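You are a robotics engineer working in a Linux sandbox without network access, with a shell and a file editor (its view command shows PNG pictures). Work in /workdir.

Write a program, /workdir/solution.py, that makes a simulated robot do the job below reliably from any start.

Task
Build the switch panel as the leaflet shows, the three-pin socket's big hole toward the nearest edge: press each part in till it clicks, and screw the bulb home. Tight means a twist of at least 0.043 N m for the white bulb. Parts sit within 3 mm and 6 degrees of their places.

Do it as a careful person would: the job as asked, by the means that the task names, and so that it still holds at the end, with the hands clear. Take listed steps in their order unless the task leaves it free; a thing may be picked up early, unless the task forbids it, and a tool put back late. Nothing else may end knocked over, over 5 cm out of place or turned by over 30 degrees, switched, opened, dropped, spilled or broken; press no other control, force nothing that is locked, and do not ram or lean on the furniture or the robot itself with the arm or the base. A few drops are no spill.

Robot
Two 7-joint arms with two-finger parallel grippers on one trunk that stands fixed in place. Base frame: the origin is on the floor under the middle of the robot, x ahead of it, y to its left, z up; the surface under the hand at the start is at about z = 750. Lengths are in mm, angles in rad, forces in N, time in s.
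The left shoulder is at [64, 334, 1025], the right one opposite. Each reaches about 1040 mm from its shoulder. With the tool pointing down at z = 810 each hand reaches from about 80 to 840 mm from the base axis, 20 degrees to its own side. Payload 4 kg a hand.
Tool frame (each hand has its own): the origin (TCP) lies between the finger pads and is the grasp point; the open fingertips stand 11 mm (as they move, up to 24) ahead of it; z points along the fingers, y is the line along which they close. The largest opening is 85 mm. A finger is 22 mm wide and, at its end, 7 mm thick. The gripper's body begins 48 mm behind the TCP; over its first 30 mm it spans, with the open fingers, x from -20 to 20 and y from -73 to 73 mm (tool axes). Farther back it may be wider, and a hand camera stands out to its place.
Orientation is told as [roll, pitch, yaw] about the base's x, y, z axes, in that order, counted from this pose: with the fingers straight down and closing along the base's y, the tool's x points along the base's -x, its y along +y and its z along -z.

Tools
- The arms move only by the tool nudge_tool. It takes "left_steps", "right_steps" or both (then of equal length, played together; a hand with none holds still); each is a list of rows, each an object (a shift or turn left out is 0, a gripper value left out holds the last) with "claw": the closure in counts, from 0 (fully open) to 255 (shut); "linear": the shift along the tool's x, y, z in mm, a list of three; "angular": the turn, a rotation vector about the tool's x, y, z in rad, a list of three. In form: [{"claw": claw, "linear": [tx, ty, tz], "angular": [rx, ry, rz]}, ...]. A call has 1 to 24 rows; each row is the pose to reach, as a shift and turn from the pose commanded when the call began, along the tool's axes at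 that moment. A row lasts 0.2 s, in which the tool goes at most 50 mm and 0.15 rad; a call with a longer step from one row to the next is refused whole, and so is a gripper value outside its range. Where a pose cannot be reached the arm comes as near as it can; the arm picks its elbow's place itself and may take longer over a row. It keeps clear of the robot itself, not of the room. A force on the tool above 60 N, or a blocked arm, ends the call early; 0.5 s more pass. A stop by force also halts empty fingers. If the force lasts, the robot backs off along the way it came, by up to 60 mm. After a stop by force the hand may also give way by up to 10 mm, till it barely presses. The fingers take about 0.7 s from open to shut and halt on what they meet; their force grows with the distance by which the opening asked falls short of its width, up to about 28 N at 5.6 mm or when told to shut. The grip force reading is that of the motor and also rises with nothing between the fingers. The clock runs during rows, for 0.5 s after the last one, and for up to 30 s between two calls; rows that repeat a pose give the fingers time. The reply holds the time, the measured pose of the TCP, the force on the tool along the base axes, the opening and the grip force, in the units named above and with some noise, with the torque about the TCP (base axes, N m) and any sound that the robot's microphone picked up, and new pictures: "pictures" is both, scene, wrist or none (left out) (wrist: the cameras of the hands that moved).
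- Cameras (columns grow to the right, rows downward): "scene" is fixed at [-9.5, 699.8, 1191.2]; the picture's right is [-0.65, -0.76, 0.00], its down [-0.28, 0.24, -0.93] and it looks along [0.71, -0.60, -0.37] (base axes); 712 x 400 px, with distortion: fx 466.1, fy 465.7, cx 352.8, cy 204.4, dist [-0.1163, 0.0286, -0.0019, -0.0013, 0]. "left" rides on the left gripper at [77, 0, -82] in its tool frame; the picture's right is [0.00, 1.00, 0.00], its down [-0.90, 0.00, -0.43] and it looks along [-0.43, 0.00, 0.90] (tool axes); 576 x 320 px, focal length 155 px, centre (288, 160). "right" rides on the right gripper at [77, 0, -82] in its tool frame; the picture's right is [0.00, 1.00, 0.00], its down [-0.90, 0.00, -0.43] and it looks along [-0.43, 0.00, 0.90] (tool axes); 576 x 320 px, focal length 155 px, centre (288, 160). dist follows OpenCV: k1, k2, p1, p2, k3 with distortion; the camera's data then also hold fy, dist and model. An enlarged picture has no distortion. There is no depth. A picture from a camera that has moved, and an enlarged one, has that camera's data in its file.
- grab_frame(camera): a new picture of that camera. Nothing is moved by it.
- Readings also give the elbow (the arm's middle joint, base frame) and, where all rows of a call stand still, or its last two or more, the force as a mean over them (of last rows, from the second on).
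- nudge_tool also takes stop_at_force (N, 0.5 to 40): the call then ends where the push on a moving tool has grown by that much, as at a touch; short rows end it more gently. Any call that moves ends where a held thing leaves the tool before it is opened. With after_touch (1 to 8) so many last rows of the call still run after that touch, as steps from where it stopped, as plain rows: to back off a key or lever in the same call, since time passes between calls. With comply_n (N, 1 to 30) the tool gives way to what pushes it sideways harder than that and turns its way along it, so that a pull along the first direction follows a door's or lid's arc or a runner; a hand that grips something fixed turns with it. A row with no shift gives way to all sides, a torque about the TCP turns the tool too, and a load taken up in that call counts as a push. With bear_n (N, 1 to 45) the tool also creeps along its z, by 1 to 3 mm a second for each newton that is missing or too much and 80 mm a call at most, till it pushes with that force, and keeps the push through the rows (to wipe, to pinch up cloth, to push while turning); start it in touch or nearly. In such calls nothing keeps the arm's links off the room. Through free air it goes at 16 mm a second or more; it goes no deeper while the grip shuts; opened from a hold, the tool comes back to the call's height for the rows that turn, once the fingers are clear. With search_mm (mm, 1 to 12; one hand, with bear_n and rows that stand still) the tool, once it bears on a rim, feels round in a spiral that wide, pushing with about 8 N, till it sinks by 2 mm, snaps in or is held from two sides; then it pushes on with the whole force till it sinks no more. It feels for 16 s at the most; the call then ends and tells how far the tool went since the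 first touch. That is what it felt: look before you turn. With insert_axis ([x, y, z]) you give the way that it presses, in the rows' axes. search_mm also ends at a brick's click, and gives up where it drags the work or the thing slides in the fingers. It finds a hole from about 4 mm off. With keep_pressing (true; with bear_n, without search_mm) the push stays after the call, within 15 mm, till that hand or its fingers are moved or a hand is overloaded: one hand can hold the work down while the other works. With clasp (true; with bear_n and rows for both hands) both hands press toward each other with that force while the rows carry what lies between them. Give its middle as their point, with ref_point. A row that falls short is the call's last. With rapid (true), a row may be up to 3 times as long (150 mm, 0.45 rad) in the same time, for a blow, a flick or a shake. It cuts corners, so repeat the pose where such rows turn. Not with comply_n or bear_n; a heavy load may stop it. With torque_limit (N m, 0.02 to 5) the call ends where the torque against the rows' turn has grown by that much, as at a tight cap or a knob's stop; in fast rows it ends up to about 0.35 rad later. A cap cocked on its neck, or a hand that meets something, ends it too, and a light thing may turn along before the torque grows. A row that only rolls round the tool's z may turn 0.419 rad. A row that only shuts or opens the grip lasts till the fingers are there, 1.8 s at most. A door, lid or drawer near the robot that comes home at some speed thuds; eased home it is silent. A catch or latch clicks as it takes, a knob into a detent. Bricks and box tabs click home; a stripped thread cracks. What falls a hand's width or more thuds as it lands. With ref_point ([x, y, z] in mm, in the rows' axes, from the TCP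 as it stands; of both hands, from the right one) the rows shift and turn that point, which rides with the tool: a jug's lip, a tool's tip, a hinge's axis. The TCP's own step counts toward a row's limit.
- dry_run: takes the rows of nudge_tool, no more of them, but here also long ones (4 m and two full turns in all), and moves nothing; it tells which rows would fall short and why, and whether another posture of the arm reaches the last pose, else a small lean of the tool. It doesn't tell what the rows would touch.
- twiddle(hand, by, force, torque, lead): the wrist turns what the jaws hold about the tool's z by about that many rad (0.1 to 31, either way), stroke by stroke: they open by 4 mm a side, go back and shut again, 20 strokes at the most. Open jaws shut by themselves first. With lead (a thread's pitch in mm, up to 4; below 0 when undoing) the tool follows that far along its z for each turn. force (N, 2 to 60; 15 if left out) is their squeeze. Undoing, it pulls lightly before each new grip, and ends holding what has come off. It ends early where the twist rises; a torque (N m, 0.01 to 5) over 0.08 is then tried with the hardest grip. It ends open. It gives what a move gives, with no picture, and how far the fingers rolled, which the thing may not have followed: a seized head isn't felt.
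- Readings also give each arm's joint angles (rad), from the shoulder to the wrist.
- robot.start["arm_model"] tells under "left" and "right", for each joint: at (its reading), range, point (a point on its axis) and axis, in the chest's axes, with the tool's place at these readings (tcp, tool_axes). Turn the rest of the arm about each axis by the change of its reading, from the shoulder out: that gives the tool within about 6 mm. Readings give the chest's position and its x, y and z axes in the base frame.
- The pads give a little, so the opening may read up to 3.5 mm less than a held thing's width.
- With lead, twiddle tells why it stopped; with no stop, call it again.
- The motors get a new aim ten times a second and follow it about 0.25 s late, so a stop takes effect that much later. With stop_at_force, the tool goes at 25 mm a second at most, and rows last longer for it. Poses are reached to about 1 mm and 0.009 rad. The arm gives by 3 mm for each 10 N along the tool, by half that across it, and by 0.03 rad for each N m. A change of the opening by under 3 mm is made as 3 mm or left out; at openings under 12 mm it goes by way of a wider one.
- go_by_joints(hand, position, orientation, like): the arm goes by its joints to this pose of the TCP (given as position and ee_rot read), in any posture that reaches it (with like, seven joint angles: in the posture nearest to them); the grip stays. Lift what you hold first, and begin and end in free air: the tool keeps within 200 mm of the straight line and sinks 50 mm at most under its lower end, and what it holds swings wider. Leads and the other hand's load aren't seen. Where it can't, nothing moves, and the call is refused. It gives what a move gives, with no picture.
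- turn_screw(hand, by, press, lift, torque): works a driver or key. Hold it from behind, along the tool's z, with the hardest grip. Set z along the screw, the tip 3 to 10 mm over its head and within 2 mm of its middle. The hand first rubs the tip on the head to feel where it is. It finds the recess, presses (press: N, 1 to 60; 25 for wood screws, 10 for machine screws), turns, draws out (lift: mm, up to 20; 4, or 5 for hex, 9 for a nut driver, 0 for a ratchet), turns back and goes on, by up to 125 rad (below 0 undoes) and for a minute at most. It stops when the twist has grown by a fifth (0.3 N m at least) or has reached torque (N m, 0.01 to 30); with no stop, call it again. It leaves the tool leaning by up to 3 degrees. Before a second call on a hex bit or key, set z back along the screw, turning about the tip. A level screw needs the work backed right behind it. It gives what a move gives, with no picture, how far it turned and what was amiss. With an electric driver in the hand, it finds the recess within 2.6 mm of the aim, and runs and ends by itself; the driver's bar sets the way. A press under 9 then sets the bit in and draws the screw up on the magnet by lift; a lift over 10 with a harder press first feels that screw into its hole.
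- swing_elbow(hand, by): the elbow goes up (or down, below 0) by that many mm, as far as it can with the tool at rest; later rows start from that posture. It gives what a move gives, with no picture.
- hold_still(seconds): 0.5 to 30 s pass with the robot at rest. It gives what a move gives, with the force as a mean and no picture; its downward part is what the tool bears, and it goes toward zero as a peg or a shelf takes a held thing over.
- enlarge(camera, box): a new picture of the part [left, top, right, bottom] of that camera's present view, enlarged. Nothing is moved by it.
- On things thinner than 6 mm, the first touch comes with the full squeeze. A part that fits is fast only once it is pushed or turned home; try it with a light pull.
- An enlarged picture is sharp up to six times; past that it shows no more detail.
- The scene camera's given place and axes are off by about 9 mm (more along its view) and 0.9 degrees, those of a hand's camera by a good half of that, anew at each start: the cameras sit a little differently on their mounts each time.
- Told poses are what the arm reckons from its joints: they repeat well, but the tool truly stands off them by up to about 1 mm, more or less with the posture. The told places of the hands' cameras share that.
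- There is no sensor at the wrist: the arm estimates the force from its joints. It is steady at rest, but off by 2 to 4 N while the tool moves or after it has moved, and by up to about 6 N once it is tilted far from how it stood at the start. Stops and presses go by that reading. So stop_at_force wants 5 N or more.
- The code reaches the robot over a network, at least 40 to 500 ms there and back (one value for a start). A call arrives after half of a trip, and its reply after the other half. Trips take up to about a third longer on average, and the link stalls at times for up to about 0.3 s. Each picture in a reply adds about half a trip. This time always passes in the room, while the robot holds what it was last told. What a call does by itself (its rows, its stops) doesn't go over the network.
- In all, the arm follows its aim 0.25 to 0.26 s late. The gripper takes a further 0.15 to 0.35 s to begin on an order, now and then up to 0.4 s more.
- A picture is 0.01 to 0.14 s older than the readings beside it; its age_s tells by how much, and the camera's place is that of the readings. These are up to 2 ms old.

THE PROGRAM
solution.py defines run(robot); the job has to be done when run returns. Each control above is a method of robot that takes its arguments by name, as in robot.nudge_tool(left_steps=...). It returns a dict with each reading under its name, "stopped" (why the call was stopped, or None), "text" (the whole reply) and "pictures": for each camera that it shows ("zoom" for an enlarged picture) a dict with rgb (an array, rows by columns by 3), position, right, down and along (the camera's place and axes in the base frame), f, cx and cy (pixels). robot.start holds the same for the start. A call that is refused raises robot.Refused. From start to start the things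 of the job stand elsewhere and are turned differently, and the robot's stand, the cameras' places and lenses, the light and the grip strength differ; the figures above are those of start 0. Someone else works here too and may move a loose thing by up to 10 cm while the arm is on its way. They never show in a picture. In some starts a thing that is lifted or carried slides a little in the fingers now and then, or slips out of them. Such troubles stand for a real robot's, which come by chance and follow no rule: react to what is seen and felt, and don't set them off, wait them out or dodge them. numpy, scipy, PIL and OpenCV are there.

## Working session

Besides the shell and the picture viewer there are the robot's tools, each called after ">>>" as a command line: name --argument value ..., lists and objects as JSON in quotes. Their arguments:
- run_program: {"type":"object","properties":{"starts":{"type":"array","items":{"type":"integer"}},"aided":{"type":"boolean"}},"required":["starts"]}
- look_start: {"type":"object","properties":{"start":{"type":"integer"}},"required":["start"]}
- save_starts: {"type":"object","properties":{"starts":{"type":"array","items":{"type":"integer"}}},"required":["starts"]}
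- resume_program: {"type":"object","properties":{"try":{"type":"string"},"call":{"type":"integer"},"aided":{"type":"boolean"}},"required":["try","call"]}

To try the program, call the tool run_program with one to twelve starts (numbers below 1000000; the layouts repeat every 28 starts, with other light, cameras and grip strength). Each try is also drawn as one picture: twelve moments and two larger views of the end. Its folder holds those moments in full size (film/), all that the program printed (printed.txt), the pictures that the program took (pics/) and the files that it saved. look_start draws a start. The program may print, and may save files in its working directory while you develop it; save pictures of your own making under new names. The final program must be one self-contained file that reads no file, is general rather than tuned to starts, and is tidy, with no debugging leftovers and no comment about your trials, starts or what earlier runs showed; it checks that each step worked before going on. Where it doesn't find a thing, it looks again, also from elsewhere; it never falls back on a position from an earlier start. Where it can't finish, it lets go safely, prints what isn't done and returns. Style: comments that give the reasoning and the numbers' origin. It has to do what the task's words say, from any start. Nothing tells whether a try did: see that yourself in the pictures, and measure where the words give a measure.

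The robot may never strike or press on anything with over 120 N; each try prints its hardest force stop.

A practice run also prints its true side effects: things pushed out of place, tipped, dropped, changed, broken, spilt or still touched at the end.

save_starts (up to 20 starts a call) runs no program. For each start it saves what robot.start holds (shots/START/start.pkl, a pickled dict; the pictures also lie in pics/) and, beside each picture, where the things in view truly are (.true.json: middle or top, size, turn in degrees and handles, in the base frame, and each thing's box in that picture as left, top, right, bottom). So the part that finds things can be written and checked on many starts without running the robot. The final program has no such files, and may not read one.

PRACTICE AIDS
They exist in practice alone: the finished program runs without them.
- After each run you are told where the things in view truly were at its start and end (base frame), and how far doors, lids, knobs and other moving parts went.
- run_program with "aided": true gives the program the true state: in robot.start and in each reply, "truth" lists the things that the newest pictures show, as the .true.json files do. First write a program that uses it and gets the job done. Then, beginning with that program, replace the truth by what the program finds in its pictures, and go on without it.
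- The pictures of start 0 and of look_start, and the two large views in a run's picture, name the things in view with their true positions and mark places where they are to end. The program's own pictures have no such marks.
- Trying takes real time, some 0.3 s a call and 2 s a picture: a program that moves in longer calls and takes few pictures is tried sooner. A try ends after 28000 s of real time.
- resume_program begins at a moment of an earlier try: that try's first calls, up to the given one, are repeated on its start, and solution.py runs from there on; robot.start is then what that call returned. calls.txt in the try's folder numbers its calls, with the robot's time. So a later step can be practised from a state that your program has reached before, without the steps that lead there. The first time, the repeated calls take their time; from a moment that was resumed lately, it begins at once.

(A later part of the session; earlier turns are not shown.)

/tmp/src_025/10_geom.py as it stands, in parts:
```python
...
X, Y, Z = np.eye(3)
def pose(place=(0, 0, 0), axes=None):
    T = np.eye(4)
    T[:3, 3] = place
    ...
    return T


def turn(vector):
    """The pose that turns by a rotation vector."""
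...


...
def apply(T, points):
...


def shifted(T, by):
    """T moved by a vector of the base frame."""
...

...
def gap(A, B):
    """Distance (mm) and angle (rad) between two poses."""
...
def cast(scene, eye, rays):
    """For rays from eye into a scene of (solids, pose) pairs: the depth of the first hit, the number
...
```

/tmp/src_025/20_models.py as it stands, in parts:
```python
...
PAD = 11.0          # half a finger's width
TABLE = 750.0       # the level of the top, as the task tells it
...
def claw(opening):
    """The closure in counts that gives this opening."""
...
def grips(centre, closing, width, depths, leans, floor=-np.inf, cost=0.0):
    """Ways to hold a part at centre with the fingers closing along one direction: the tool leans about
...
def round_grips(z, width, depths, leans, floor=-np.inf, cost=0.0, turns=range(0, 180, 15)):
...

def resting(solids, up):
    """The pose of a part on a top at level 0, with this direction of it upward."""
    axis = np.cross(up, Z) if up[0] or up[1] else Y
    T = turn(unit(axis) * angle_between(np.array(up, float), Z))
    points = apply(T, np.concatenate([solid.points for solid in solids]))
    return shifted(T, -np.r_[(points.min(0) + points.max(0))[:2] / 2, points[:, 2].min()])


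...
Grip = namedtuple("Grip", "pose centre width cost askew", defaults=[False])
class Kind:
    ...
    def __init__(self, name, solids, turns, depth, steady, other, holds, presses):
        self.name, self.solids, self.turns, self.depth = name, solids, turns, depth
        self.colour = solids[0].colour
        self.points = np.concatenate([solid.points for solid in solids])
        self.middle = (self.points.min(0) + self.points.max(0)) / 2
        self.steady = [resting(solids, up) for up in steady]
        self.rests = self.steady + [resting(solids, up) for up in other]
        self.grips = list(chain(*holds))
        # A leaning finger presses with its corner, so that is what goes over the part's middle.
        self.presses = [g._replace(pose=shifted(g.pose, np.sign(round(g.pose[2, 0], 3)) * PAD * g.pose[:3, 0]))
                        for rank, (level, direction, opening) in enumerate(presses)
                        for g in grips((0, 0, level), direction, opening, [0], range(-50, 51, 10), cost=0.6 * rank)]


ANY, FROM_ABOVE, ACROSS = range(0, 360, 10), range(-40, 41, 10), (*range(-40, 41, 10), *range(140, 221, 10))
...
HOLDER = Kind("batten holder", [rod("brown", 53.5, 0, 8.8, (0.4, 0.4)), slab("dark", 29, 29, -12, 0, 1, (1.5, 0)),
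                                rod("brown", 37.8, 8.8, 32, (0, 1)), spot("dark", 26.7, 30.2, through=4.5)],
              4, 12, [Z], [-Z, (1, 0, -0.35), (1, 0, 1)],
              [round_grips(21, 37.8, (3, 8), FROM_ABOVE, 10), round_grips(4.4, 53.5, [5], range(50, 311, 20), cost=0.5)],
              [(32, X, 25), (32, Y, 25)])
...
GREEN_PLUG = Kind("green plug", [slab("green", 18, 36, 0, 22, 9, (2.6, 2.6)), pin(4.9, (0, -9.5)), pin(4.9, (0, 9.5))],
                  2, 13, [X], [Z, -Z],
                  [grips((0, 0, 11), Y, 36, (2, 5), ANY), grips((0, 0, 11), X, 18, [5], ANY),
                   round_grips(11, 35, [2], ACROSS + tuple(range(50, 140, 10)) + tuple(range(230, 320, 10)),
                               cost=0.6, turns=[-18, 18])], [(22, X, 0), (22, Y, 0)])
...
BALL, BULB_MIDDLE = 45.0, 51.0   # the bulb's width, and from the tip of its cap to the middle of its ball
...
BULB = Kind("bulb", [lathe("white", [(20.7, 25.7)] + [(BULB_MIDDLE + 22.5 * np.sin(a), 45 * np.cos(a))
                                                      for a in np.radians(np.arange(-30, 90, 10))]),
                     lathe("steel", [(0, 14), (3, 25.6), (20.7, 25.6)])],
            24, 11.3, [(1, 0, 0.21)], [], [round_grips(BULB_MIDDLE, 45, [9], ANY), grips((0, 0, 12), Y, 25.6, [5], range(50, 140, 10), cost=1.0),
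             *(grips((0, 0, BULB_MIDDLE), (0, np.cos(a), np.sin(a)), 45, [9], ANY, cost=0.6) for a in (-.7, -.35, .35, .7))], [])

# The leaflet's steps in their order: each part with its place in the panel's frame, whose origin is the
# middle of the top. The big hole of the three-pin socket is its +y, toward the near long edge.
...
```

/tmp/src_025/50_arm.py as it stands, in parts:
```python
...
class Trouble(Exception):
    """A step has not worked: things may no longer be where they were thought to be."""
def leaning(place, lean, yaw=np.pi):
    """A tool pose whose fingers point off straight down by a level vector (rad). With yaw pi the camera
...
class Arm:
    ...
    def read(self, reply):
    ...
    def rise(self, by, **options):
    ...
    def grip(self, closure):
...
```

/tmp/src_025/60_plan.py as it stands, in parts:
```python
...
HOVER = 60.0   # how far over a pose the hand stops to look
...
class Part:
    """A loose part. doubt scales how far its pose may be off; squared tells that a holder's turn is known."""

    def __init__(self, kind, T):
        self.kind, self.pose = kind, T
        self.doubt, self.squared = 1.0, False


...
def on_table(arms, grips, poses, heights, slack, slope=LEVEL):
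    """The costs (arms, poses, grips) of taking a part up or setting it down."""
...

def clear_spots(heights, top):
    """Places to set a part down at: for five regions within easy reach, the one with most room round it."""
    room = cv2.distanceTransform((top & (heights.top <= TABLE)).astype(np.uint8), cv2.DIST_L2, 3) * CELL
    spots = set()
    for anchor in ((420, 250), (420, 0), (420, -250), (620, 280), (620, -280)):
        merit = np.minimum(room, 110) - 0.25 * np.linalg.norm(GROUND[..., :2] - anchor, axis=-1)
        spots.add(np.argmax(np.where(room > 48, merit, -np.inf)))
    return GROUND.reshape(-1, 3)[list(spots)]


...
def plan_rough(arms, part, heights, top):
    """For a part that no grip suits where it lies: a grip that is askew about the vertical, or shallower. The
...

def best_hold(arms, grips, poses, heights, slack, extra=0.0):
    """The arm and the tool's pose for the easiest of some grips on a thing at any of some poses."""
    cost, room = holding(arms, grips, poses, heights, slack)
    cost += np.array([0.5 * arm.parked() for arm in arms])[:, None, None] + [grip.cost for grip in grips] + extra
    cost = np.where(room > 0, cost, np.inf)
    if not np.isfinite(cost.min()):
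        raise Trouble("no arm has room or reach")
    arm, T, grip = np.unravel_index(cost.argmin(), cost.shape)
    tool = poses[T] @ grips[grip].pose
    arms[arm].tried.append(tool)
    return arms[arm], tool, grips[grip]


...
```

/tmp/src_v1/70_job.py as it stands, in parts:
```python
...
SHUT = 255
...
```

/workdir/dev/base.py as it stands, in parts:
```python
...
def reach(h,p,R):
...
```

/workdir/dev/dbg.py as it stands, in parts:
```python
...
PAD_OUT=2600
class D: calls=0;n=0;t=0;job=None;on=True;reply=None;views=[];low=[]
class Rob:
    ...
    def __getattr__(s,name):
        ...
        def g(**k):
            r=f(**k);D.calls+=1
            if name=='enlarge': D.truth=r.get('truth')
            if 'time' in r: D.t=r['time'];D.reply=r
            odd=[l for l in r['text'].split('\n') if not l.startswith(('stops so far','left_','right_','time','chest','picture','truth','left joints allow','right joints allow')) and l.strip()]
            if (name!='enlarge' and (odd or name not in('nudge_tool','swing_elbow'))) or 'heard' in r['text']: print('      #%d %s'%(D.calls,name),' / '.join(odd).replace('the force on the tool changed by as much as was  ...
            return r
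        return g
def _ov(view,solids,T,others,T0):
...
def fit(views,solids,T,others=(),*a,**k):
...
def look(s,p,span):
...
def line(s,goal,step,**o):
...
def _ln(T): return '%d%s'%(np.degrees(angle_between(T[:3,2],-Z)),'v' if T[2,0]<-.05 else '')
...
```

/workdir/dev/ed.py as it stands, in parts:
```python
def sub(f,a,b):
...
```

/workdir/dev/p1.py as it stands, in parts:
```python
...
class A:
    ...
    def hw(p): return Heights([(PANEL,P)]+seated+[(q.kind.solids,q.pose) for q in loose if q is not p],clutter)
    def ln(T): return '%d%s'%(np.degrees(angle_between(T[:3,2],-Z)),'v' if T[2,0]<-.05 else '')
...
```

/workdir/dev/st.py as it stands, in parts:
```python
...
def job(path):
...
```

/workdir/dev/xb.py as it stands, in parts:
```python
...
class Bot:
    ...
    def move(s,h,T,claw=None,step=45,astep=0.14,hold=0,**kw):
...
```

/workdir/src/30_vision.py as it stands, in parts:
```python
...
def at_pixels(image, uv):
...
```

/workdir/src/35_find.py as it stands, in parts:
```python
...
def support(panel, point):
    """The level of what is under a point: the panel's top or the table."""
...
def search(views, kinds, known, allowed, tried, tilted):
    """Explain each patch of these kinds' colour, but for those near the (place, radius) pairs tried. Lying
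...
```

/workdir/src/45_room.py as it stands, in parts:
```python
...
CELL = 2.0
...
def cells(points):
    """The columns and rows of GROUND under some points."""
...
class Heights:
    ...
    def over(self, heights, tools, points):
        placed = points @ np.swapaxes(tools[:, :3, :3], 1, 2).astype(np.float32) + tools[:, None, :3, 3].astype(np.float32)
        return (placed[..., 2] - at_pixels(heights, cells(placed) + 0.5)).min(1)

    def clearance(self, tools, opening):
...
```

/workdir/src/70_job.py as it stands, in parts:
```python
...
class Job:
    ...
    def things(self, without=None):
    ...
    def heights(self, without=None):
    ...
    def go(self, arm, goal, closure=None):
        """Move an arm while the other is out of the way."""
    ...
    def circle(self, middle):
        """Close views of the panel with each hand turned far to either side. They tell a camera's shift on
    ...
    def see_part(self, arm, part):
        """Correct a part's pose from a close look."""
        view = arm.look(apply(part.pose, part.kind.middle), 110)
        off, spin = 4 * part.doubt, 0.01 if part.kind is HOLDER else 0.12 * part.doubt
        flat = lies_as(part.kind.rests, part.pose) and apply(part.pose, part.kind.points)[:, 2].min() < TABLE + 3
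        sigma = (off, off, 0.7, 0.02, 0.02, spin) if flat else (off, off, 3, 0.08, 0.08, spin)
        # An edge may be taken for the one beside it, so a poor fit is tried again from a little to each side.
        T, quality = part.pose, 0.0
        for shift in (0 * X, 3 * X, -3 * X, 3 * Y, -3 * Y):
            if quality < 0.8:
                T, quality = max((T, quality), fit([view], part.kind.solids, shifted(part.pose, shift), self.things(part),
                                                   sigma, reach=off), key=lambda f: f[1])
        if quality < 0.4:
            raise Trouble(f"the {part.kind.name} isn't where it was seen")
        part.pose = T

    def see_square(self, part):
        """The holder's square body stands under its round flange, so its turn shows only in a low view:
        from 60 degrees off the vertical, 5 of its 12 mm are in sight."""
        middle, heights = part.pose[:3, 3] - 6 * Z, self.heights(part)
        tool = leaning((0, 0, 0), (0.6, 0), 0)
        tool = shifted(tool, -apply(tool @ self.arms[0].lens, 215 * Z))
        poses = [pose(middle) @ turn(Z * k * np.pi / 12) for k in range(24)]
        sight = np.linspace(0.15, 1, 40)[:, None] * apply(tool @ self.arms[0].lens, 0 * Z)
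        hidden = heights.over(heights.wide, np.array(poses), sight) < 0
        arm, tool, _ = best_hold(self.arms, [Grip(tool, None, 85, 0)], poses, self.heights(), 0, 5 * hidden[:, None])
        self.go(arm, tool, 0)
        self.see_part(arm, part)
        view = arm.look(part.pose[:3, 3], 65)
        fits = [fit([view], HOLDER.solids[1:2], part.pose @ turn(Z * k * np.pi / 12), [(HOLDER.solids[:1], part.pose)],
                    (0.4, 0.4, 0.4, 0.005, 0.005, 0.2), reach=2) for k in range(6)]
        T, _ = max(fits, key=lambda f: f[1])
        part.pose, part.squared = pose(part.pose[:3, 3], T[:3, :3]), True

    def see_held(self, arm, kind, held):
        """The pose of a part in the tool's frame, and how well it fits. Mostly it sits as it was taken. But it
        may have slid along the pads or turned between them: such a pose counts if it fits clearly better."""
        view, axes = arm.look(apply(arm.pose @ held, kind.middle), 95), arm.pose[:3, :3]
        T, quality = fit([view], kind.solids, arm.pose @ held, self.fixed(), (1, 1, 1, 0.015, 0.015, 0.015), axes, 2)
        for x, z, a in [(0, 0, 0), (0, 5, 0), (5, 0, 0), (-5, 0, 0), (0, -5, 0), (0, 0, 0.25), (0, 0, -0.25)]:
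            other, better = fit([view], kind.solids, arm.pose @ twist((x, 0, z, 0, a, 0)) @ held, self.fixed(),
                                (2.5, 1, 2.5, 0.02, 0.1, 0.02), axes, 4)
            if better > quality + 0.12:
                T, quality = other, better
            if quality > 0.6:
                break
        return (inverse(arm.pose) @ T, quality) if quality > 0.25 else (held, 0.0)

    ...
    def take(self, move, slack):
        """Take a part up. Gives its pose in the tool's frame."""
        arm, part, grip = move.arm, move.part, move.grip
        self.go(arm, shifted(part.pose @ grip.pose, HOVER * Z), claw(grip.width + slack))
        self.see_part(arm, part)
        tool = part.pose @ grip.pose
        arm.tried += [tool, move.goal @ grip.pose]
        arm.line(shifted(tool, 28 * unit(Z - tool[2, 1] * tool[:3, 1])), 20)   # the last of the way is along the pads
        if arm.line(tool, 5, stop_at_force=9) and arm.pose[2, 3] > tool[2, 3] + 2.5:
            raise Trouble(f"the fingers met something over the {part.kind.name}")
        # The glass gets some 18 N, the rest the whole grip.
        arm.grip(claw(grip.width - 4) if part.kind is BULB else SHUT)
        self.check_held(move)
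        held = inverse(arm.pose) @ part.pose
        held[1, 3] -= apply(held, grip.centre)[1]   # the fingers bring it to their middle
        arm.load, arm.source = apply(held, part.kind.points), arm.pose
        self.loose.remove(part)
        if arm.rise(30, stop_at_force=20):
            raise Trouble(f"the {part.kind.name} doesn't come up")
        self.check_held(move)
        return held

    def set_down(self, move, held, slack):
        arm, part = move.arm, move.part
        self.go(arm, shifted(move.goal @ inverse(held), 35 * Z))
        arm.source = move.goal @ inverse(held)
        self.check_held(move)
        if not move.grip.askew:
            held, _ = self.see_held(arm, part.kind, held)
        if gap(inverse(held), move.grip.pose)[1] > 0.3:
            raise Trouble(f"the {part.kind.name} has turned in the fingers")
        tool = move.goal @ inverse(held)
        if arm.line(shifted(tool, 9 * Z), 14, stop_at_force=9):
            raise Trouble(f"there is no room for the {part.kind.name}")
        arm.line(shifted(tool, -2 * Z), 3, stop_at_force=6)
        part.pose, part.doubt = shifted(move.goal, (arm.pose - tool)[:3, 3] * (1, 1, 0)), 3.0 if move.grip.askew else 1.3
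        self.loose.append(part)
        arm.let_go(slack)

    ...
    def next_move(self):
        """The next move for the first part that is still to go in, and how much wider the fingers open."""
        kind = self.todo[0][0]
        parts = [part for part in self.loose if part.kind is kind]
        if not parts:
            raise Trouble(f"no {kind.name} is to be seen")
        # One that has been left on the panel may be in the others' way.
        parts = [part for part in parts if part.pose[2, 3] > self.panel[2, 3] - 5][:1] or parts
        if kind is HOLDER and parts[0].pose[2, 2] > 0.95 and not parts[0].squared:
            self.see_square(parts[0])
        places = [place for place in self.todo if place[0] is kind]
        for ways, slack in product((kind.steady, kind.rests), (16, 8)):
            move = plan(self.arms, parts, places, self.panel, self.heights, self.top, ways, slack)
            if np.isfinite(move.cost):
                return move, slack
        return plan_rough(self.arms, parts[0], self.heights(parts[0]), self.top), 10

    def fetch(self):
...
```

```bash
cd /workdir && python3 - <<'E'
exec(open('dev/ed.py').read())
sub('45_room.py','''        placed = points @ np.swapaxes(tools[:, :3, :3], 1, 2).astype(np.float32) + tools[:, None, :3, 3].astype(np.float32)
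        return (placed[..., 2] - at_pixels(heights, cells(placed) + 0.5)).min(1)
''','''        """For each of some poses, how far the lowest of some points that ride with it is over the heights."""
        out = []
        for batch in np.array_split(tools.astype(np.float32), len(tools) // 200 + 1):   # to spare memory
            placed = points @ np.swapaxes(batch[:, :3, :3], 1, 2) + batch[:, None, :3, 3]
            out.append((placed[..., 2] - at_pixels(heights, cells(placed) + 0.5)).min(1))
        return np.concatenate(out)
''')
# bulb
sub('20_models.py','''            24, 11.3, [(1, 0, 0.21)], [], [round_grips(BULB_MIDDLE, 45, [9], ANY), grips((0, 0, 12), Y, 25.6, [5], range(50, 140, 10), cost=1.0),
             *(grips((0, 0, BULB_MIDDLE), (0, np.cos(a), np.sin(a)), 45, [9], ANY, cost=0.6) for a in (-.7, -.35, .35, .7))], [])''',
'''            24, 11.3, [(1, 0, 0.21)], [],
            # Up to 20 degrees askew, the pads still touch the ball rather than the neck.
            [round_grips(BULB_MIDDLE, BALL, [9], ANY), grips((0, 0, 12), Y, 25.6, [5], range(50, 140, 10), cost=1.0),
             *(grips((0, 0, BULB_MIDDLE), (0, np.cos(a), np.sin(a)), BALL, [9], ANY, cost=0.6) for a in (-0.35, 0.35))], [])''')
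sub('70_job.py','''        # The glass gets some 18 N, the rest the whole grip.
        arm.grip(claw(grip.width - 4) if part.kind is BULB else SHUT)
''','''        arm.grip(SHUT)
''')
E
export OMP_NUM_THREADS=1 OPENBLAS_NUM_THREADS=1; python3 dev/mem.py | tail -4; cat dev/p1.py; cat dev/res.sh
```

```text
blue knob 269 220 25.2
green plug 269 220 25.5
black plug 269 220 25.5
bulb 269 220 25.7
exec(open('/workdir/dev/lib.py').read())
K={k.name:k for k in KIT}
class A:
    def __init__(s,m,n): s.kinematics=Kinematics(m[n],np.array([0,0,1024.8]));s.name=n;s.tried=[]
    def parked(s): return last is not s
for n in [int(a) for a in sys.argv[1:] if a[0]!='-']:
    P,M,F=pickle.load(open(f'dev/found{n}.pkl','rb'));clutter,top,allowed,model=pickle.load(open(f'dev/room{n}.pkl','rb'))
    arms=[A(model,'left'),A(model,'right')];last=None;loose=[Part(K[a],T) for a,T,s in F];seated=[];out=[];t=time.time()
    def hw(p): return Heights([(PANEL,P)]+seated+[(q.kind.solids,q.pose) for q in loose if q is not p],clutter)
    def ln(T): return '%d%s'%(np.degrees(angle_between(T[:3,2],-Z)),'v' if T[2,0]<-.05 else '')
    for step in STEPS:
        todo=list(step);hops=0
        while todo:
            kind=todo[0][0];parts=[p for p in loose if p.kind is kind]
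            if not parts: out.append('NONE '+kind.name);todo.pop(0);continue
            for ways,slack in product((kind.steady,kind.rests),(16,8)):
                m=plan(arms,parts,[p for p in todo if p[0] is kind],P,hw,top,ways,slack)
                if np.isfinite(m.cost): break
            if not np.isfinite(m.cost):
                try: m=plan_rough(arms,parts[0],hw(parts[0]),top);out.append('*rough %s %.1f'%(kind.name,m.cost))
                except Trouble: pass
            if not np.isfinite(m.cost) and '-v' in sys.argv:
                c,r=holding(arms,kind.grips,[parts[0].pose],hw(parts[0]),8);r=np.where(np.isfinite(c).any(0),r,-99)[0];g=r.argmax();T=parts[0].pose@kind.grips[g].pose
                c2,sh=at_seat(arms,kind,np.array([U for _,at in todo if _ is kind for U in seats(kind,P@pose(at))]),hw(None))
                print('   ',n,kind.name,'src reach',np.isfinite(c).sum(),'ok',(r>0).sum(),'best room',r.max(),ln(T),'seat ok',np.isfinite(c2).sum(),sh.min())
                H=hw(parts[0]);im=np.clip((H.top-TABLE)*3,0,255).astype('u1');im=cv2.cvtColor(cv2.resize(im,None,fx=4,fy=4,interpolation=0),8)
                for pts,hh in zip(gripper_points(round(kind.grips[g].width+8)),(H.near,H.wide+5)):
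                    q=apply(T,pts)
                    for u,z in zip(cells(q),q[:,2]-at_pixels(hh,cells(q)+.5)):
                        if z<25: cv2.circle(im,tuple((u*4+2).astype(int).tolist()),2,(0,0,255) if z<0 else (0,200,0),-1)
                for u in cells(apply(parts[0].pose,kind.points)): cv2.circle(im,tuple((u*4+2).astype(int).tolist()),1,(255,100,0),-1)
                u=(cells(T[:3,3])*4).astype(int);cv2.imwrite('view/f_%d_%s.png'%(n,kind.name[:3]),im[u[1]-200:u[1]+200,u[0]-200:u[0]+200].transpose(1,0,2)[::-1,::-1])
            if not np.isfinite(m.cost) or hops>4: out.append('**FAIL '+kind.name+str(parts[0].pose[:2,3].round()));todo.pop(0);loose.remove(parts[0]);hops=0;continue
            last=m.arm;s=kind.name.split()[-1 if kind in(SWITCH,KNOB) else 0][:3]+m.arm.name[0].upper()+('!' if slack==8 else '')+ln(m.part.pose@m.grip.pose)+'>'+ln(m.goal@m.grip.pose)
            if m.place:
                todo.remove(m.place);loose.remove(m.part);hops=0;s+='-%.0f'%m.short if m.short else ''
                if kind.presses:
                    try: a,T,g=best_hold(arms,kind.presses,seats(kind,m.goal),hw(None),0);s+='p'+ln(T)
                    except Trouble: s+='**NOPRESS'
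                seated.append((kind.solids,m.goal))
            else: m.part.pose=m.goal;s+='@';hops+=1
            out.append(s+('(%.1f)'%m.cost if m.cost>3 else ''))
    print(n,'%.0fs'%(time.time()-t),' '.join(o for o in out if '-a' in sys.argv or '*' in o or 'NONE' in o),len(out),flush=True)
# usage: res.sh statefile files...
s=$1; shift
python3 -c "import base64;print('STATE=',repr(base64.b64encode(open('$s','rb').read()).decode()))" > /tmp/state.py
sh dev/mk.sh /tmp/state.py dev/dbg.py "$@"
```

```bash
cd /workdir && cat > dev/hm.py <<'E'
exec(open('/workdir/dev/st.py').read())
def hmap(j,p,half=130):
    H=j.heights(p);im=np.clip((H.top-TABLE)*2+40*(H.top>TABLE),0,255).astype('u1');im=cv2.cvtColor(cv2.resize(im,None,fx=4,fy=4,interpolation=0),8)
    for u in cells(apply(p.pose,p.kind.points)): cv2.circle(im,tuple((u*4+2).astype(int).tolist()),1,(255,100,0),-1)
    u=(cells(p.pose[:3,3])*4).astype(int);im=np.pad(im,((400,400),(400,400),(0,0)));u=u+400
    return np.ascontiguousarray(im[u[1]-2*half:u[1]+2*half,u[0]-2*half:u[0]+2*half].transpose(1,0,2)[::-1,::-1])
E
ls runs/025_start23/state*; python3 - <<'E'
exec(open('/workdir/dev/hm.py').read())
ims=[]
for c in (500,550):
    j=job(f'runs/025_start23/state{c}.pkl');ims.append(hmap(j,[p for p in j.loose if p.kind is GREEN_PLUG][0]))
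a=cv2.imread(sorted(glob.glob('runs/025_start23/film/*'))[-1]);print(sorted(glob.glob('runs/025_start23/film/*')),a.shape)
cv2.imwrite('view/a.png',np.hstack(ims+[cv2.resize(a,None,fx=520/a.shape[0],fy=520/a.shape[0])]))
E
```

```text
runs/025_start23/state047.pkl
runs/025_start23/state079.pkl
runs/025_start23/state118.pkl
runs/025_start23/state154.pkl
runs/025_start23/state202.pkl
runs/025_start23/state221.pkl
runs/025_start23/state244.pkl
runs/025_start23/state260.pkl
runs/025_start23/state284.pkl
runs/025_start23/state306.pkl
runs/025_start23/state328.pkl
runs/025_start23/state354.pkl
runs/025_start23/state392.pkl
runs/025_start23/state427.pkl
runs/025_start23/state445.pkl
runs/025_start23/state483.pkl
runs/025_start23/state500.pkl
runs/025_start23/state550.pkl
runs/025_start23/state595.pkl
runs/025_start23/state640.pkl
runs/025_start23/state687.pkl
runs/025_start23/state732.pkl
runs/025_start23/state778.pkl
runs/025_start23/state823.pkl
['runs/025_start23/film/00_0s.png', 'runs/025_start23/film/01_42s.png', 'runs/025_start23/film/02_113s.png', 'runs/025_start23/film/03_166s.png', 'runs/025_start23/film/04_250s.png', 'runs/025_start23/film/05_346s.png', 'runs/025_start23/film/06_571s.png', 'runs/025_start23/film/07_784s.png', 'runs/025_start23/film/08_1022s.png', 'runs/025_start23/film/09_1212s.png', 'runs/025_start23/film/10_1458s.png', 'runs/025_start23/film/11_1622s.png'] (400, 640, 3)
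```

View /workdir/view/a.png

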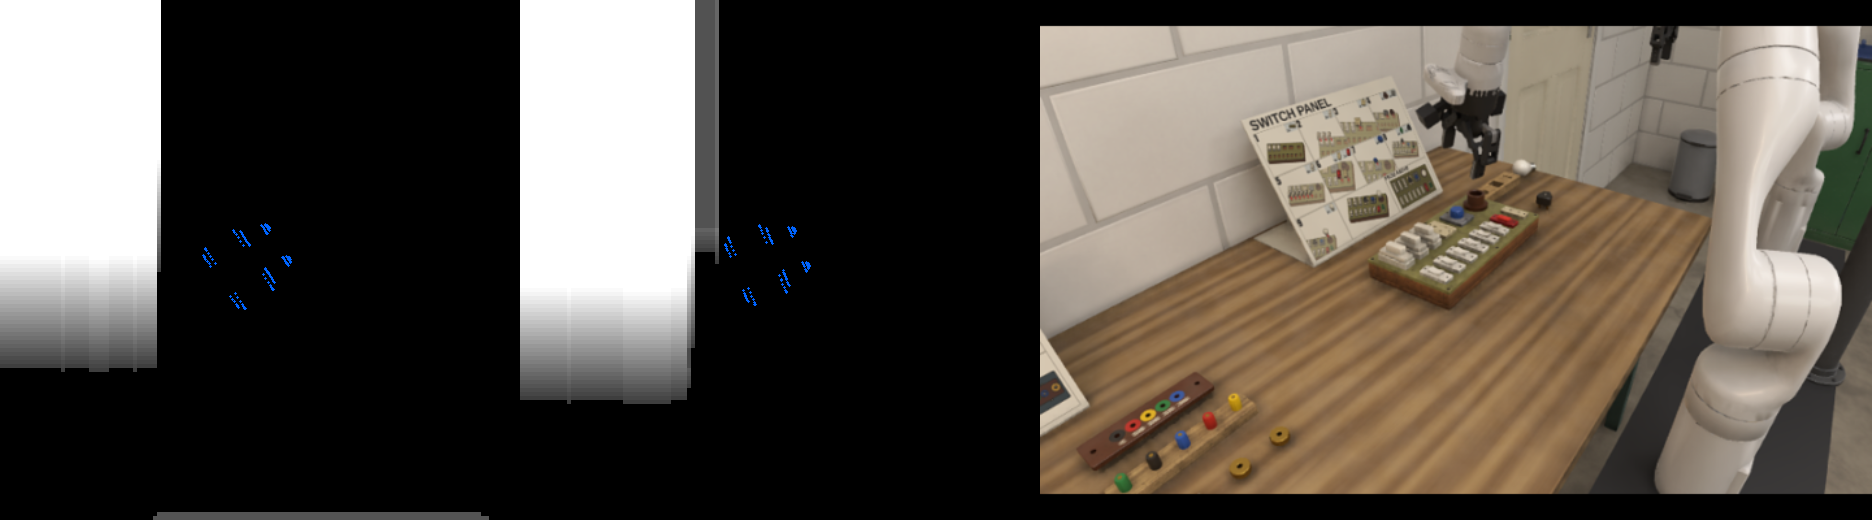

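```bash
cd /workdir && python3 - <<'E'
exec(open('dev/ed.py').read())
sub('20_models.py','''def resting(solids, up):''','''def fingertips(level, direction, opening, cost=0.0):
    """Ways to put the fingertips on a face at some level, side by side along a direction. A leaning finger
    presses with its corner, so that is what goes over the face's middle."""
    for grip in grips((0, 0, level), direction, opening, [0], range(-50, 51, 10), cost=cost):
        yield grip._replace(pose=shifted(grip.pose, np.sign(round(grip.pose[2, 0], 3)) * PAD * grip.pose[:3, 0]))


def resting(solids, up):''')
sub('20_models.py','''        # A leaning finger presses with its corner, so that is what goes over the part's middle.
        self.presses = [g._replace(pose=shifted(g.pose, np.sign(round(g.pose[2, 0], 3)) * PAD * g.pose[:3, 0]))
                        for rank, (level, direction, opening) in enumerate(presses)
                        for g in grips((0, 0, level), direction, opening, [0], range(-50, 51, 10), cost=0.6 * rank)]
''','''        self.presses = [grip for rank, press in enumerate(presses) for grip in fingertips(*press, cost=0.6 * rank)]
''')
sub('60_plan.py','''def clear_spots(heights, top):
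    """Places to set a part down at: for five regions within easy reach, the one with most room round it."""
    room = cv2.distanceTransform((top & (heights.top <= TABLE)).astype(np.uint8), cv2.DIST_L2, 3) * CELL
    spots = set()
''','''def room_round(heights, top):
    """For each cell of the table's top, how far it is to the nearest thing or edge."""
    return cv2.distanceTransform((top & (heights.top <= TABLE)).astype(np.uint8), cv2.DIST_L2, 3) * CELL


def clear_spots(heights, top):
    """Places to set a part down at: for five regions within easy reach, the one with most room round it."""
    room, spots = room_round(heights, top), set()
''')
sub('60_plan.py','''def best_hold(''','''def crown(part):
    """The point on a part's top that is over its middle."""
    above = apply(part.pose, part.kind.middle) + 100 * Z
    return above - Z * min(cast([(part.kind.solids, part.pose)], above, -Z[None])[0][0], 100)


def plan_drag(arms, part, heights, top):
    """For a part on the table that no grip suits: an arm, the pose of its shut fingertips on the part's
    crown, and the shift by which they can draw it to more room and easier reach."""
    tips = [grip for a in np.radians(range(0, 180, 15)) for grip in fingertips(0, (np.cos(a), np.sin(a), 0), 0)]
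    start, room, best = crown(part), room_round(heights, top), (np.inf,)
    for length, a in product((40, 80), np.radians(range(0, 360, 20))):
        way = np.linspace(0, length, 5)[:, None] * (np.cos(a), np.sin(a), 0)
        if heights.over(heights.top, np.array([shifted(part.pose, shift) for shift in way[1:]]), part.kind.points).min() > -3:
            cost = on_table(arms, tips, [pose(start + shift) for shift in way[::2]], heights, 0)
            cost = cost.max(1) + cost[:, -1] - min(at_pixels(room, cells(start + way[-1])), 100) / 30
            arm, tip_grip = np.unravel_index(cost.argmin(), cost.shape)
            if cost.min() < best[0]:
                best = cost.min(), arms[arm], pose(start) @ tips[tip_grip].pose, way[-1]
    if len(best) == 1:
        raise Trouble(f"no hand can get at the {part.kind.name}")
    return best[1:]


def best_hold(''')
sub('70_job.py','''    def set_down(self''','''    def drag(self, part):
        """Draw a part into the open by the friction of the fingertips on its top."""
        arm, tool, shift = plan_drag(self.arms, part, self.heights(part), self.top)
        start = crown(part)
        self.go(arm, shifted(tool, HOVER * Z), SHUT)
        self.see_part(arm, part)
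        tool = shifted(tool, crown(part) - start)
        arm.tried.append(tool)
        if arm.line(shifted(tool, 12 * Z), 15, stop_at_force=9):
            raise Trouble(f"the fingers met something over the {part.kind.name}")
        arm.line(shifted(tool, -2 * Z), 3, stop_at_force=6)
        start = arm.pose
        arm.line(shifted(start, shift), 4, bear_n=6, insert_axis=(-start[2, :3]).tolist())
        part.pose, part.doubt, part.squared = shifted(part.pose, (arm.pose - start)[:3, 3] * (1, 1, 0)), 3.0, False
        arm.rise(HOVER)
        self.see_part(arm, part)
        part.doubt = 1.0

    def set_down(self''')
E
cat > dev/x1.py <<'E'
def hook(j):
    def fn():
        for p in sorted(j.loose,key=lambda p:p.kind is not GREEN_PLUG):
            for rep in range(1):
                a=p.pose.copy();print('DRAG',p.kind.name,a[:3,3])
                try:
                    arm,tool,shift=plan_drag(j.arms,p,j.heights(p),j.top);print(arm.name,_ln(tool),shift)
                    j.drag(p);print('   moved',(p.pose-a)[:3,3],'turn %.0f'%(57.3*gap(p.pose,a)[1]),'F',D.reply[arm.name+'_force'])
                except Trouble as t: print('   TROUBLE',t)
        j.todo=[]
    j.fit_next=fn
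PAD_OUT=0
E
python3 - <<'E'
s=open('/workdir/dev/dbg.py').read()
s=s.replace("            return r\n        return g","            m=re.search(r'hardest at (\\d+)',r['text'])\n            if m and int(m[1])>max(D.hard,45): D.hard=int(m[1]);print('      #%d HARDEST'%D.calls,m[1])\n            return r\n        return g").replace("class D: calls=0;","class D: hard=0;calls=0;")
open('/workdir/dev/dbg.py','w').write(s)
E
sh dev/res.sh runs/025_start23/state550.pkl dev/x1.py
```

```text
(no output)
```

>>> resume_program --try "025_start23" --call 550 --aided true

```text
start 23: the program ran to its end; ended at 1163 s after 23 calls; force stops 1, the hardest at 60 N; side effects: none; picture: runs/026_start23/film.png
truly, at the start (base frame, mm): switch panel box middle [598.0, 60.0, 777.0], turned -90.0 degrees; white switch middle [377.0, 158.0, 762.0], turned 5.0 degrees; white switch middle [399.0, 359.0, 762.0], turned 160.0 degrees; white switch middle [745.0, 373.0, 762.0], turned 3.0 degrees; white switch middle [743.0, -9.0, 762.0], turned 146.0 degrees; white switch middle [486.0, 505.0, 762.0], turned 106.0 degrees; white switch middle [445.0, 115.0, 762.0], turned 176.0 degrees; porcelain fuse middle [732.0, 134.0, 762.0], turned 20.0 degrees; porcelain fuse middle [616.0, 302.0, 762.0], turned -66.0 degrees; porcelain fuse middle [555.0, 400.0, 762.0], turned -100.0 degrees; red indicator middle [624.0, -168.0, 762.0], turned 17.0 degrees; two-pin socket middle [463.0, -184.0, 762.0], turned -119.0 degrees; three-pin socket middle [501.0, -362.0, 762.0], turned 116.0 degrees; fan regulator middle [446.0, 2.0, 767.0], turned -71.0 degrees; batten holder middle [614.0, -367.0, 772.0], turned -173.0 degrees; blue knob middle [533.0, -288.0, 758.0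], turned 106.0 degrees
truly, at the end (base frame, mm): switch panel box middle [594.0, 61.0, 777.0], turned -89.0 degrees; white switch middle [548.0, 85.0, 791.0], turned -89.0 degrees; white switch middle [549.0, 45.0, 791.0], turned 91.0 degrees; white switch middle [547.0, 125.0, 791.0], turned -89.0 degrees; white switch middle [546.0, 165.0, 791.0], turned -89.0 degrees; white switch middle [550.0, 5.0, 791.0], turned 91.0 degrees; white switch middle [545.0, 205.0, 791.0], turned 91.0 degrees; porcelain fuse middle [635.0, 124.0, 811.0], turned 92.0 degrees; porcelain fuse middle [634.0, 166.0, 811.0], turned 91.0 degrees; porcelain fuse middle [633.0, 208.0, 811.0], turned 91.0 degrees; red indicator middle [551.0, -35.0, 790.0], turned -89.0 degrees; two-pin socket middle [552.0, -80.0, 788.0], turned -89.0 degrees; three-pin socket middle [636.0, 72.0, 788.0], turned -89.0 degrees; fan regulator middle [637.0, 10.0, 794.0], turned -89.0 degrees; batten holder middle [639.0, -64.0, 802.0], turned 2.0 degrees; blue knob middle [637.0, 10.0, 809.0], turned -43.0 degrees
DRAG green plug [ 864.5 -192.4  758.8]
right 29 [ 13.9 -78.8   0. ]
      #551 HARDEST 60
    fit1 see_part q 0.95 [ 865.  -192.2  758.8] [ 0.5  0.2 -0.  -0.   0.  -0.3] 
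    line #555 6 z 794.7 err [ 0.4 -0.   2.4] 0.3 deg F [-1.3 -2.8  3.5] w 0.0
    line #556  z 776.4 err [  1.    4.1 -18.3] 0.4 deg F [-2.8  2.9  6. ] w 0.0
    fit2 see_part q 0.00 [ 880.4 -266.9  758.8] [ 0.6  0.  -0.  -0.   0.  -0.3] 
    fit3 see_part q 0.00 [ 883.1 -266.8  758.8] [ 0.2  0.1 -0.   0.   0.  -0.2] 
    fit4 see_part q 0.00 [ 876.8 -266.9  758.8] [-0.1  0.   0.  -0.  -0.   0.1] 
    fit5 see_part q 0.00 [ 880.  -263.3  758.8] [ 0.1  0.6  0.  -0.  -0.  -0.1] 
    fit6 see_part q 0.00 [ 879.9 -269.8  758.8] [ 0.   0.1 -0.   0.   0.  -0.2] 
   TROUBLE the green plug isn't where it was seen
DRAG bulb [ 675.8 -404.6  762. ]
right 0 [-75.2  27.4   0. ]
    fit7 see_part q 0.91 [ 676.5 -404.6  761.9] [ 0.7 -0.  -0.1 -0.2  0.1  0.3] 
      #562 nudge_tool stopped in row 6 (right hand): force
    line #562 6 z 817.8 err [ 1.5 -0.1  5.7] 0.4 deg F [ 0.2 -0.7  0.4] w 0.0
    line #563  z 776.5 err [  0.4   0.  -41.3] 0.1 deg F [ 0.3 -0.4  1.2] w 0.0
    fit8 see_part q 0.00 [ 602.8 -377.7  761.9] [ 1.1 -0.5 -0.   0.   0.  -2.4] 
    fit9 see_part q 0.00 [ 605.8 -377.4  761.9] [ 1.  -0.2  0.   0.   0.  -2.4] 
    fit10 see_part q 0.00 [ 599.2 -377.8  761.9] [ 0.5 -0.6  0.   0.   0.  -1.6] 
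    fit11 see_part q 0.00 [ 602.4 -374.2  761.9] [ 0.7  0.  -0.  -0.   0.  -1.2] 
    fit12 see_part q 0.00 [ 602.7 -380.3  761.9] [ 0.9 -0.1  0.  -0.   0.  -2.3] 
   TROUBLE the bulb isn't where it was seen
DRAG black plug [ 550.4 -226.   762.5]
right 0 [-40.   0.   0.]
    fit13 see_part q 0.78 [ 550.8 -226.5  762.5] [ 0.4 -0.6  0.1  0.1  0.  -0.2] 
    fit14 see_part q 0.79 [ 550.8 -226.5  762.5] [-2.6 -0.6  0.1  0.1 -0.1 -0.2] 
    fit15 see_part q 0.77 [ 550.7 -226.6  762.5] [ 3.3 -0.6  0.1  0.1  0.1 -0.2] 
    fit16 see_part q 0.79 [ 550.8 -226.5  762.6] [ 0.4 -3.5  0.1  0.2  0.  -0.2] 
    fit17 see_part q 0.79 [ 550.8 -226.6  762.5] [ 0.4  2.4  0.   0.1  0.  -0.2] 
    line #569 6 z 808.3 err [0.5 0.1 2.2] 0.2 deg F [ 0.3 -1.1  6.2] w 0.0
    line #570  z 808.5 err [0.  0.3 0.2] 0.0 deg F [ 2.7 -0.4  4. ] w 0.0
    fit18 see_part q 0.86 [ 510.9 -226.4  762.6] [ 0.2 -0.2  0.   0.1 -0.  -0. ] 
   moved [-39.5  -0.5   0.1] turn 0 F [0.3, -0.5, -2.9]
The panel is built.
real 34
```

```bash
cd /workdir && python3 dev/mont.py view/a.png 3 0.8 runs/026_start23/f001.jpg runs/026_start23/f002.jpg runs/026_start23/f007.jpg runs/026_start23/f008.jpg runs/026_start23/f013.jpg runs/026_start23/f018.jpg
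```

```text
(no output)
```

View /workdir/view/a.png

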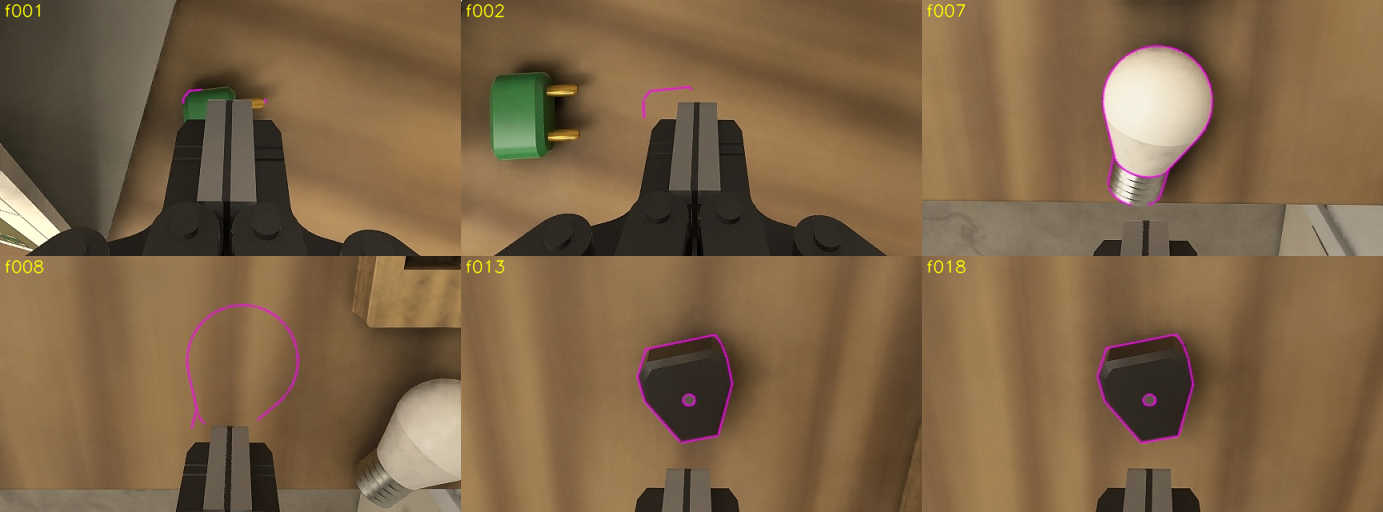

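```bash
cd /workdir && python3 - <<'E'
exec(open('dev/ed.py').read())
s=open('src/60_plan.py').read()
a=s.index('def crown(part)');b=s.index('def best_hold(')
s=s[:a]+'''def plan_drag(arms, part, panel, heights, top):
    """For a part that no grip suits where it lies: an arm, the pose of its shut fingertips on the part's top,
    and the shift by which they can draw it to more room and easier reach. None for a part that would roll
    away under them, or that isn't on the table."""
    above = apply(part.pose, part.kind.solids[0].centre) + 100 * Z
    if (part.kind.turns > 2 and abs(part.pose[2, 2]) < 0.9) or support(panel, above) > TABLE:
        return None
    crown = above - Z * cast([(part.kind.solids, part.pose)], above, -Z[None])[0][0]
    tips = [grip for a in np.radians(range(0, 180, 15)) for grip in fingertips(0, (np.cos(a), np.sin(a), 0), 0)]
    room, least, best = room_round(heights, top), np.inf, None
    for length, a in product((40, 80), np.radians(range(0, 360, 20))):
        way = np.linspace(0, length, 5)[:, None] * (np.cos(a), np.sin(a), 0)
        if heights.over(heights.top, np.array([shifted(part.pose, by) for by in way[1:]]), part.kind.points).min() > -3:
            cost = on_table(arms, tips, [pose(crown + by) for by in way[::2]], heights, 0)
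            cost = cost.max(1) + cost[:, -1] - min(at_pixels(room, cells(crown + way[-1])), 100) / 30
            arm, grip = np.unravel_index(cost.argmin(), cost.shape)
            if cost.min() < least:
                least, best = cost.min(), (arms[arm], pose(crown) @ tips[grip].pose, way[-1])
    return best


'''+s[b:]
open('src/60_plan.py','w').write(s)
s=open('src/70_job.py').read()
a=s.index('    def drag(self');b=s.index('    def set_down(self')
s=s[:a]+'''    def drag(self, part, arm, tool, shift):
        """Draw a part along the table. The fingertips are sent 2 mm into its top, so the arm's give presses
        them on with about 6 N, and they don't drop if they slide off."""
        arm.tried.append(tool)
        self.go(arm, shifted(tool, 25 * Z), SHUT)
        if arm.line(shifted(tool, 8 * Z), 5, stop_at_force=9):
            raise Trouble(f"the fingers met something over the {part.kind.name}")
        arm.line(shifted(tool, -2 * Z), 3, stop_at_force=8)
        arm.line(shifted(arm.pose, shift), 4, stop_at_force=20)
        part.move_to(shifted(part.pose, (arm.pose - tool)[:3, 3] * (1, 1, 0)), 3.0)
        arm.rise(HOVER)

'''+s[b:]
open('src/70_job.py','w').write(s)
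sub('60_plan.py','''    """A loose part. doubt scales how far its pose may be off; squared tells that a holder's turn is known."""

    def __init__(self, kind, T):
        self.kind, self.pose = kind, T
        self.doubt, self.squared = 1.0, False
''','''    """A loose part. doubt scales how far its pose may be off; aligned tells that its turn has been measured
    by a look of its own, which only the holder and the bulb need."""

    def __init__(self, kind, T):
        self.kind = kind
        self.move_to(T, 1.0)

    def move_to(self, T, doubt):
        self.pose, self.doubt, self.aligned = T, doubt, False
''')
sub('70_job.py','''        part.pose, part.doubt = shifted(move.goal, (arm.pose - tool)[:3, 3] * (1, 1, 0)), 3.0 if move.grip.askew else 1.3
''','''        part.move_to(shifted(move.goal, (arm.pose - tool)[:3, 3] * (1, 1, 0)), 3.0 if move.grip.askew else 1.3)
''')
sub('70_job.py','''0.01 if part.kind is HOLDER else 0.12 * part.doubt''','''0.01 if part.aligned or part.kind is HOLDER else 0.12 * part.doubt''')
sub('70_job.py','''            if quality < 0.8:
                T, quality = max((T, quality), fit([view], part.kind.solids, shifted(part.pose, shift), self.things(part),
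                                                   sigma, reach=off), key=lambda f: f[1])
''','''            other, better = fit([view], part.kind.solids, shifted(part.pose, shift), self.things(part), sigma, reach=off)
            if better > quality + 0.04:
                T, quality = other, better
            if quality > 0.8:
                break
''')
s=open('src/70_job.py').read()
a=s.index('    def see_square(self');b=s.index('    def see_held(self')
s=s[:a]+'''    def see_from(self, part, lean):
        """Correct a part's pose with a tool that leans so far, from any side that nothing hides. The camera
        looks 0.44 rad lower than the tool points. Gives the arm that looked."""
        middle, heights = apply(part.pose, part.kind.solids[1].centre), self.heights(part)
        tool = leaning((0, 0, 0), (lean, 0), 0)
        tool = shifted(tool, -apply(tool @ self.arms[0].lens, 215 * Z))
        poses = [pose(middle) @ turn(Z * k * np.pi / 12) for k in range(24)]
        sight = np.linspace(0.15, 1, 40)[:, None] * apply(tool @ self.arms[0].lens, 0 * Z)
        hidden = heights.over(heights.wide, np.array(poses), sight) < 0
        arm, tool, _ = best_hold(self.arms, [Grip(tool, None, 85, 0)], poses, self.heights(), 0, 5 * hidden[:, None])
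        self.go(arm, tool, 0)
        self.see_part(arm, part)
        return arm

    def align(self, part):
        """Measure the turn of a bulb or a holder, which doesn't show from where the hand takes them. The bulb's
        ball then hides its cap, so it is seen from above. The holder's square body stands under its round
        flange, so it is seen from 60 degrees off the vertical, where 5 of its 12 mm are in sight."""
        if part.kind is BULB:
            self.see_from(part, -0.2)
        elif part.kind is HOLDER and part.pose[2, 2] > 0.95:
            view = self.see_from(part, 0.6).look(part.pose[:3, 3], 65)
            fits = [fit([view], HOLDER.solids[1:2], part.pose @ turn(Z * k * np.pi / 12), [(HOLDER.solids[:1], part.pose)],
                        (0.4, 0.4, 0.4, 0.005, 0.005, 0.2), reach=2) for k in range(6)]
            part.pose = pose(part.pose[:3, 3], max(fits, key=lambda f: f[1])[0][:3, :3])
        else:
            return
        part.aligned = True

'''+s[b:]
open('src/70_job.py','w').write(s)
sub('70_job.py','''        if kind is HOLDER and parts[0].pose[2, 2] > 0.95 and not parts[0].squared:
            self.see_square(parts[0])
''','''        if not parts[0].aligned:
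            self.align(parts[0])
''')
sub('70_job.py','''        return plan_rough(self.arms, parts[0], self.heights(parts[0]), self.top), 10
''','''        heights = self.heights(parts[0])
        way = plan_drag(self.arms, parts[0], self.panel, heights, self.top)
        if way:
            self.drag(parts[0], *way)
            return None, 0
        return plan_rough(self.arms, parts[0], heights, self.top), 10
''')
E
sed -i 's/squared/aligned/g' dev/dbg.py dev/st.py dev/mem.py
python3 - <<'E'
s=open('/workdir/dev/p1.py').read()
s=s.replace("""            if not np.isfinite(m.cost):
                try:""","""            if not np.isfinite(m.cost) and hops<3:
                w=plan_drag(arms,parts[0],P,hw(parts[0]),top)
                if w: out.append('*drag %s %s %s %s'%(kind.name,parts[0].pose[:2,3].round(),ln(w[1]),w[2][:2].round()));parts[0].pose=shifted(parts[0].pose,w[2]);hops+=1;continue
            if not np.isfinite(m.cost):
                try:""")
open('/workdir/dev/p1.py','w').write(s)
E
export OMP_NUM_THREADS=1 OPENBLAS_NUM_THREADS=1; (python3 dev/p1.py $(seq 0 13) > /tmp/a.txt & python3 dev/p1.py $(seq 14 27) > /tmp/b.txt; wait); cat /tmp/a.txt /tmp/b.txt
```

```text
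0 8s  27
1 6s  24
2 5s  24
3 5s  23
4 8s *drag three-pin socket [ 847. -375.] 29 [-20. -35.] 23
5 6s  26
6 6s  25
7 6s  24
8 5s  24
9 5s  23
10 4s  22
11 7s  27
12 10s *drag red indicator [ 706. -463.] 19 [75. 27.] 26
13 5s  21
14 9s *rough bulb 2.5 27
15 11s *rough bulb 1.5 27
16 9s  25
17 9s *drag fuse [828. 231.] 29 [20. 35.] 28
18 9s NONE fuse *drag white switch [848. 629.] 39 [ 14. -79.] NONE white switch NONE white switch 26
19 5s  22
20 10s *drag three-pin socket [ 916. -280.] 39 [-14. -79.] 28
21 17s *drag green plug [ 822. -346.] 19 [ 7. 39.] *drag green plug [ 829. -306.] 19 [ -7. -39.] *drag green plug [ 822. -346.] 19 [ 7. 39.] *rough green plug 2.0 29
22 4s  22
23 7s *drag green plug [ 848. -199.] 29 [-14. -79.] 25
24 6s  26
25 10s *drag green plug [791. -87.] 19 [-14.  79.] 29
26 5s  24
27 6s  24
```

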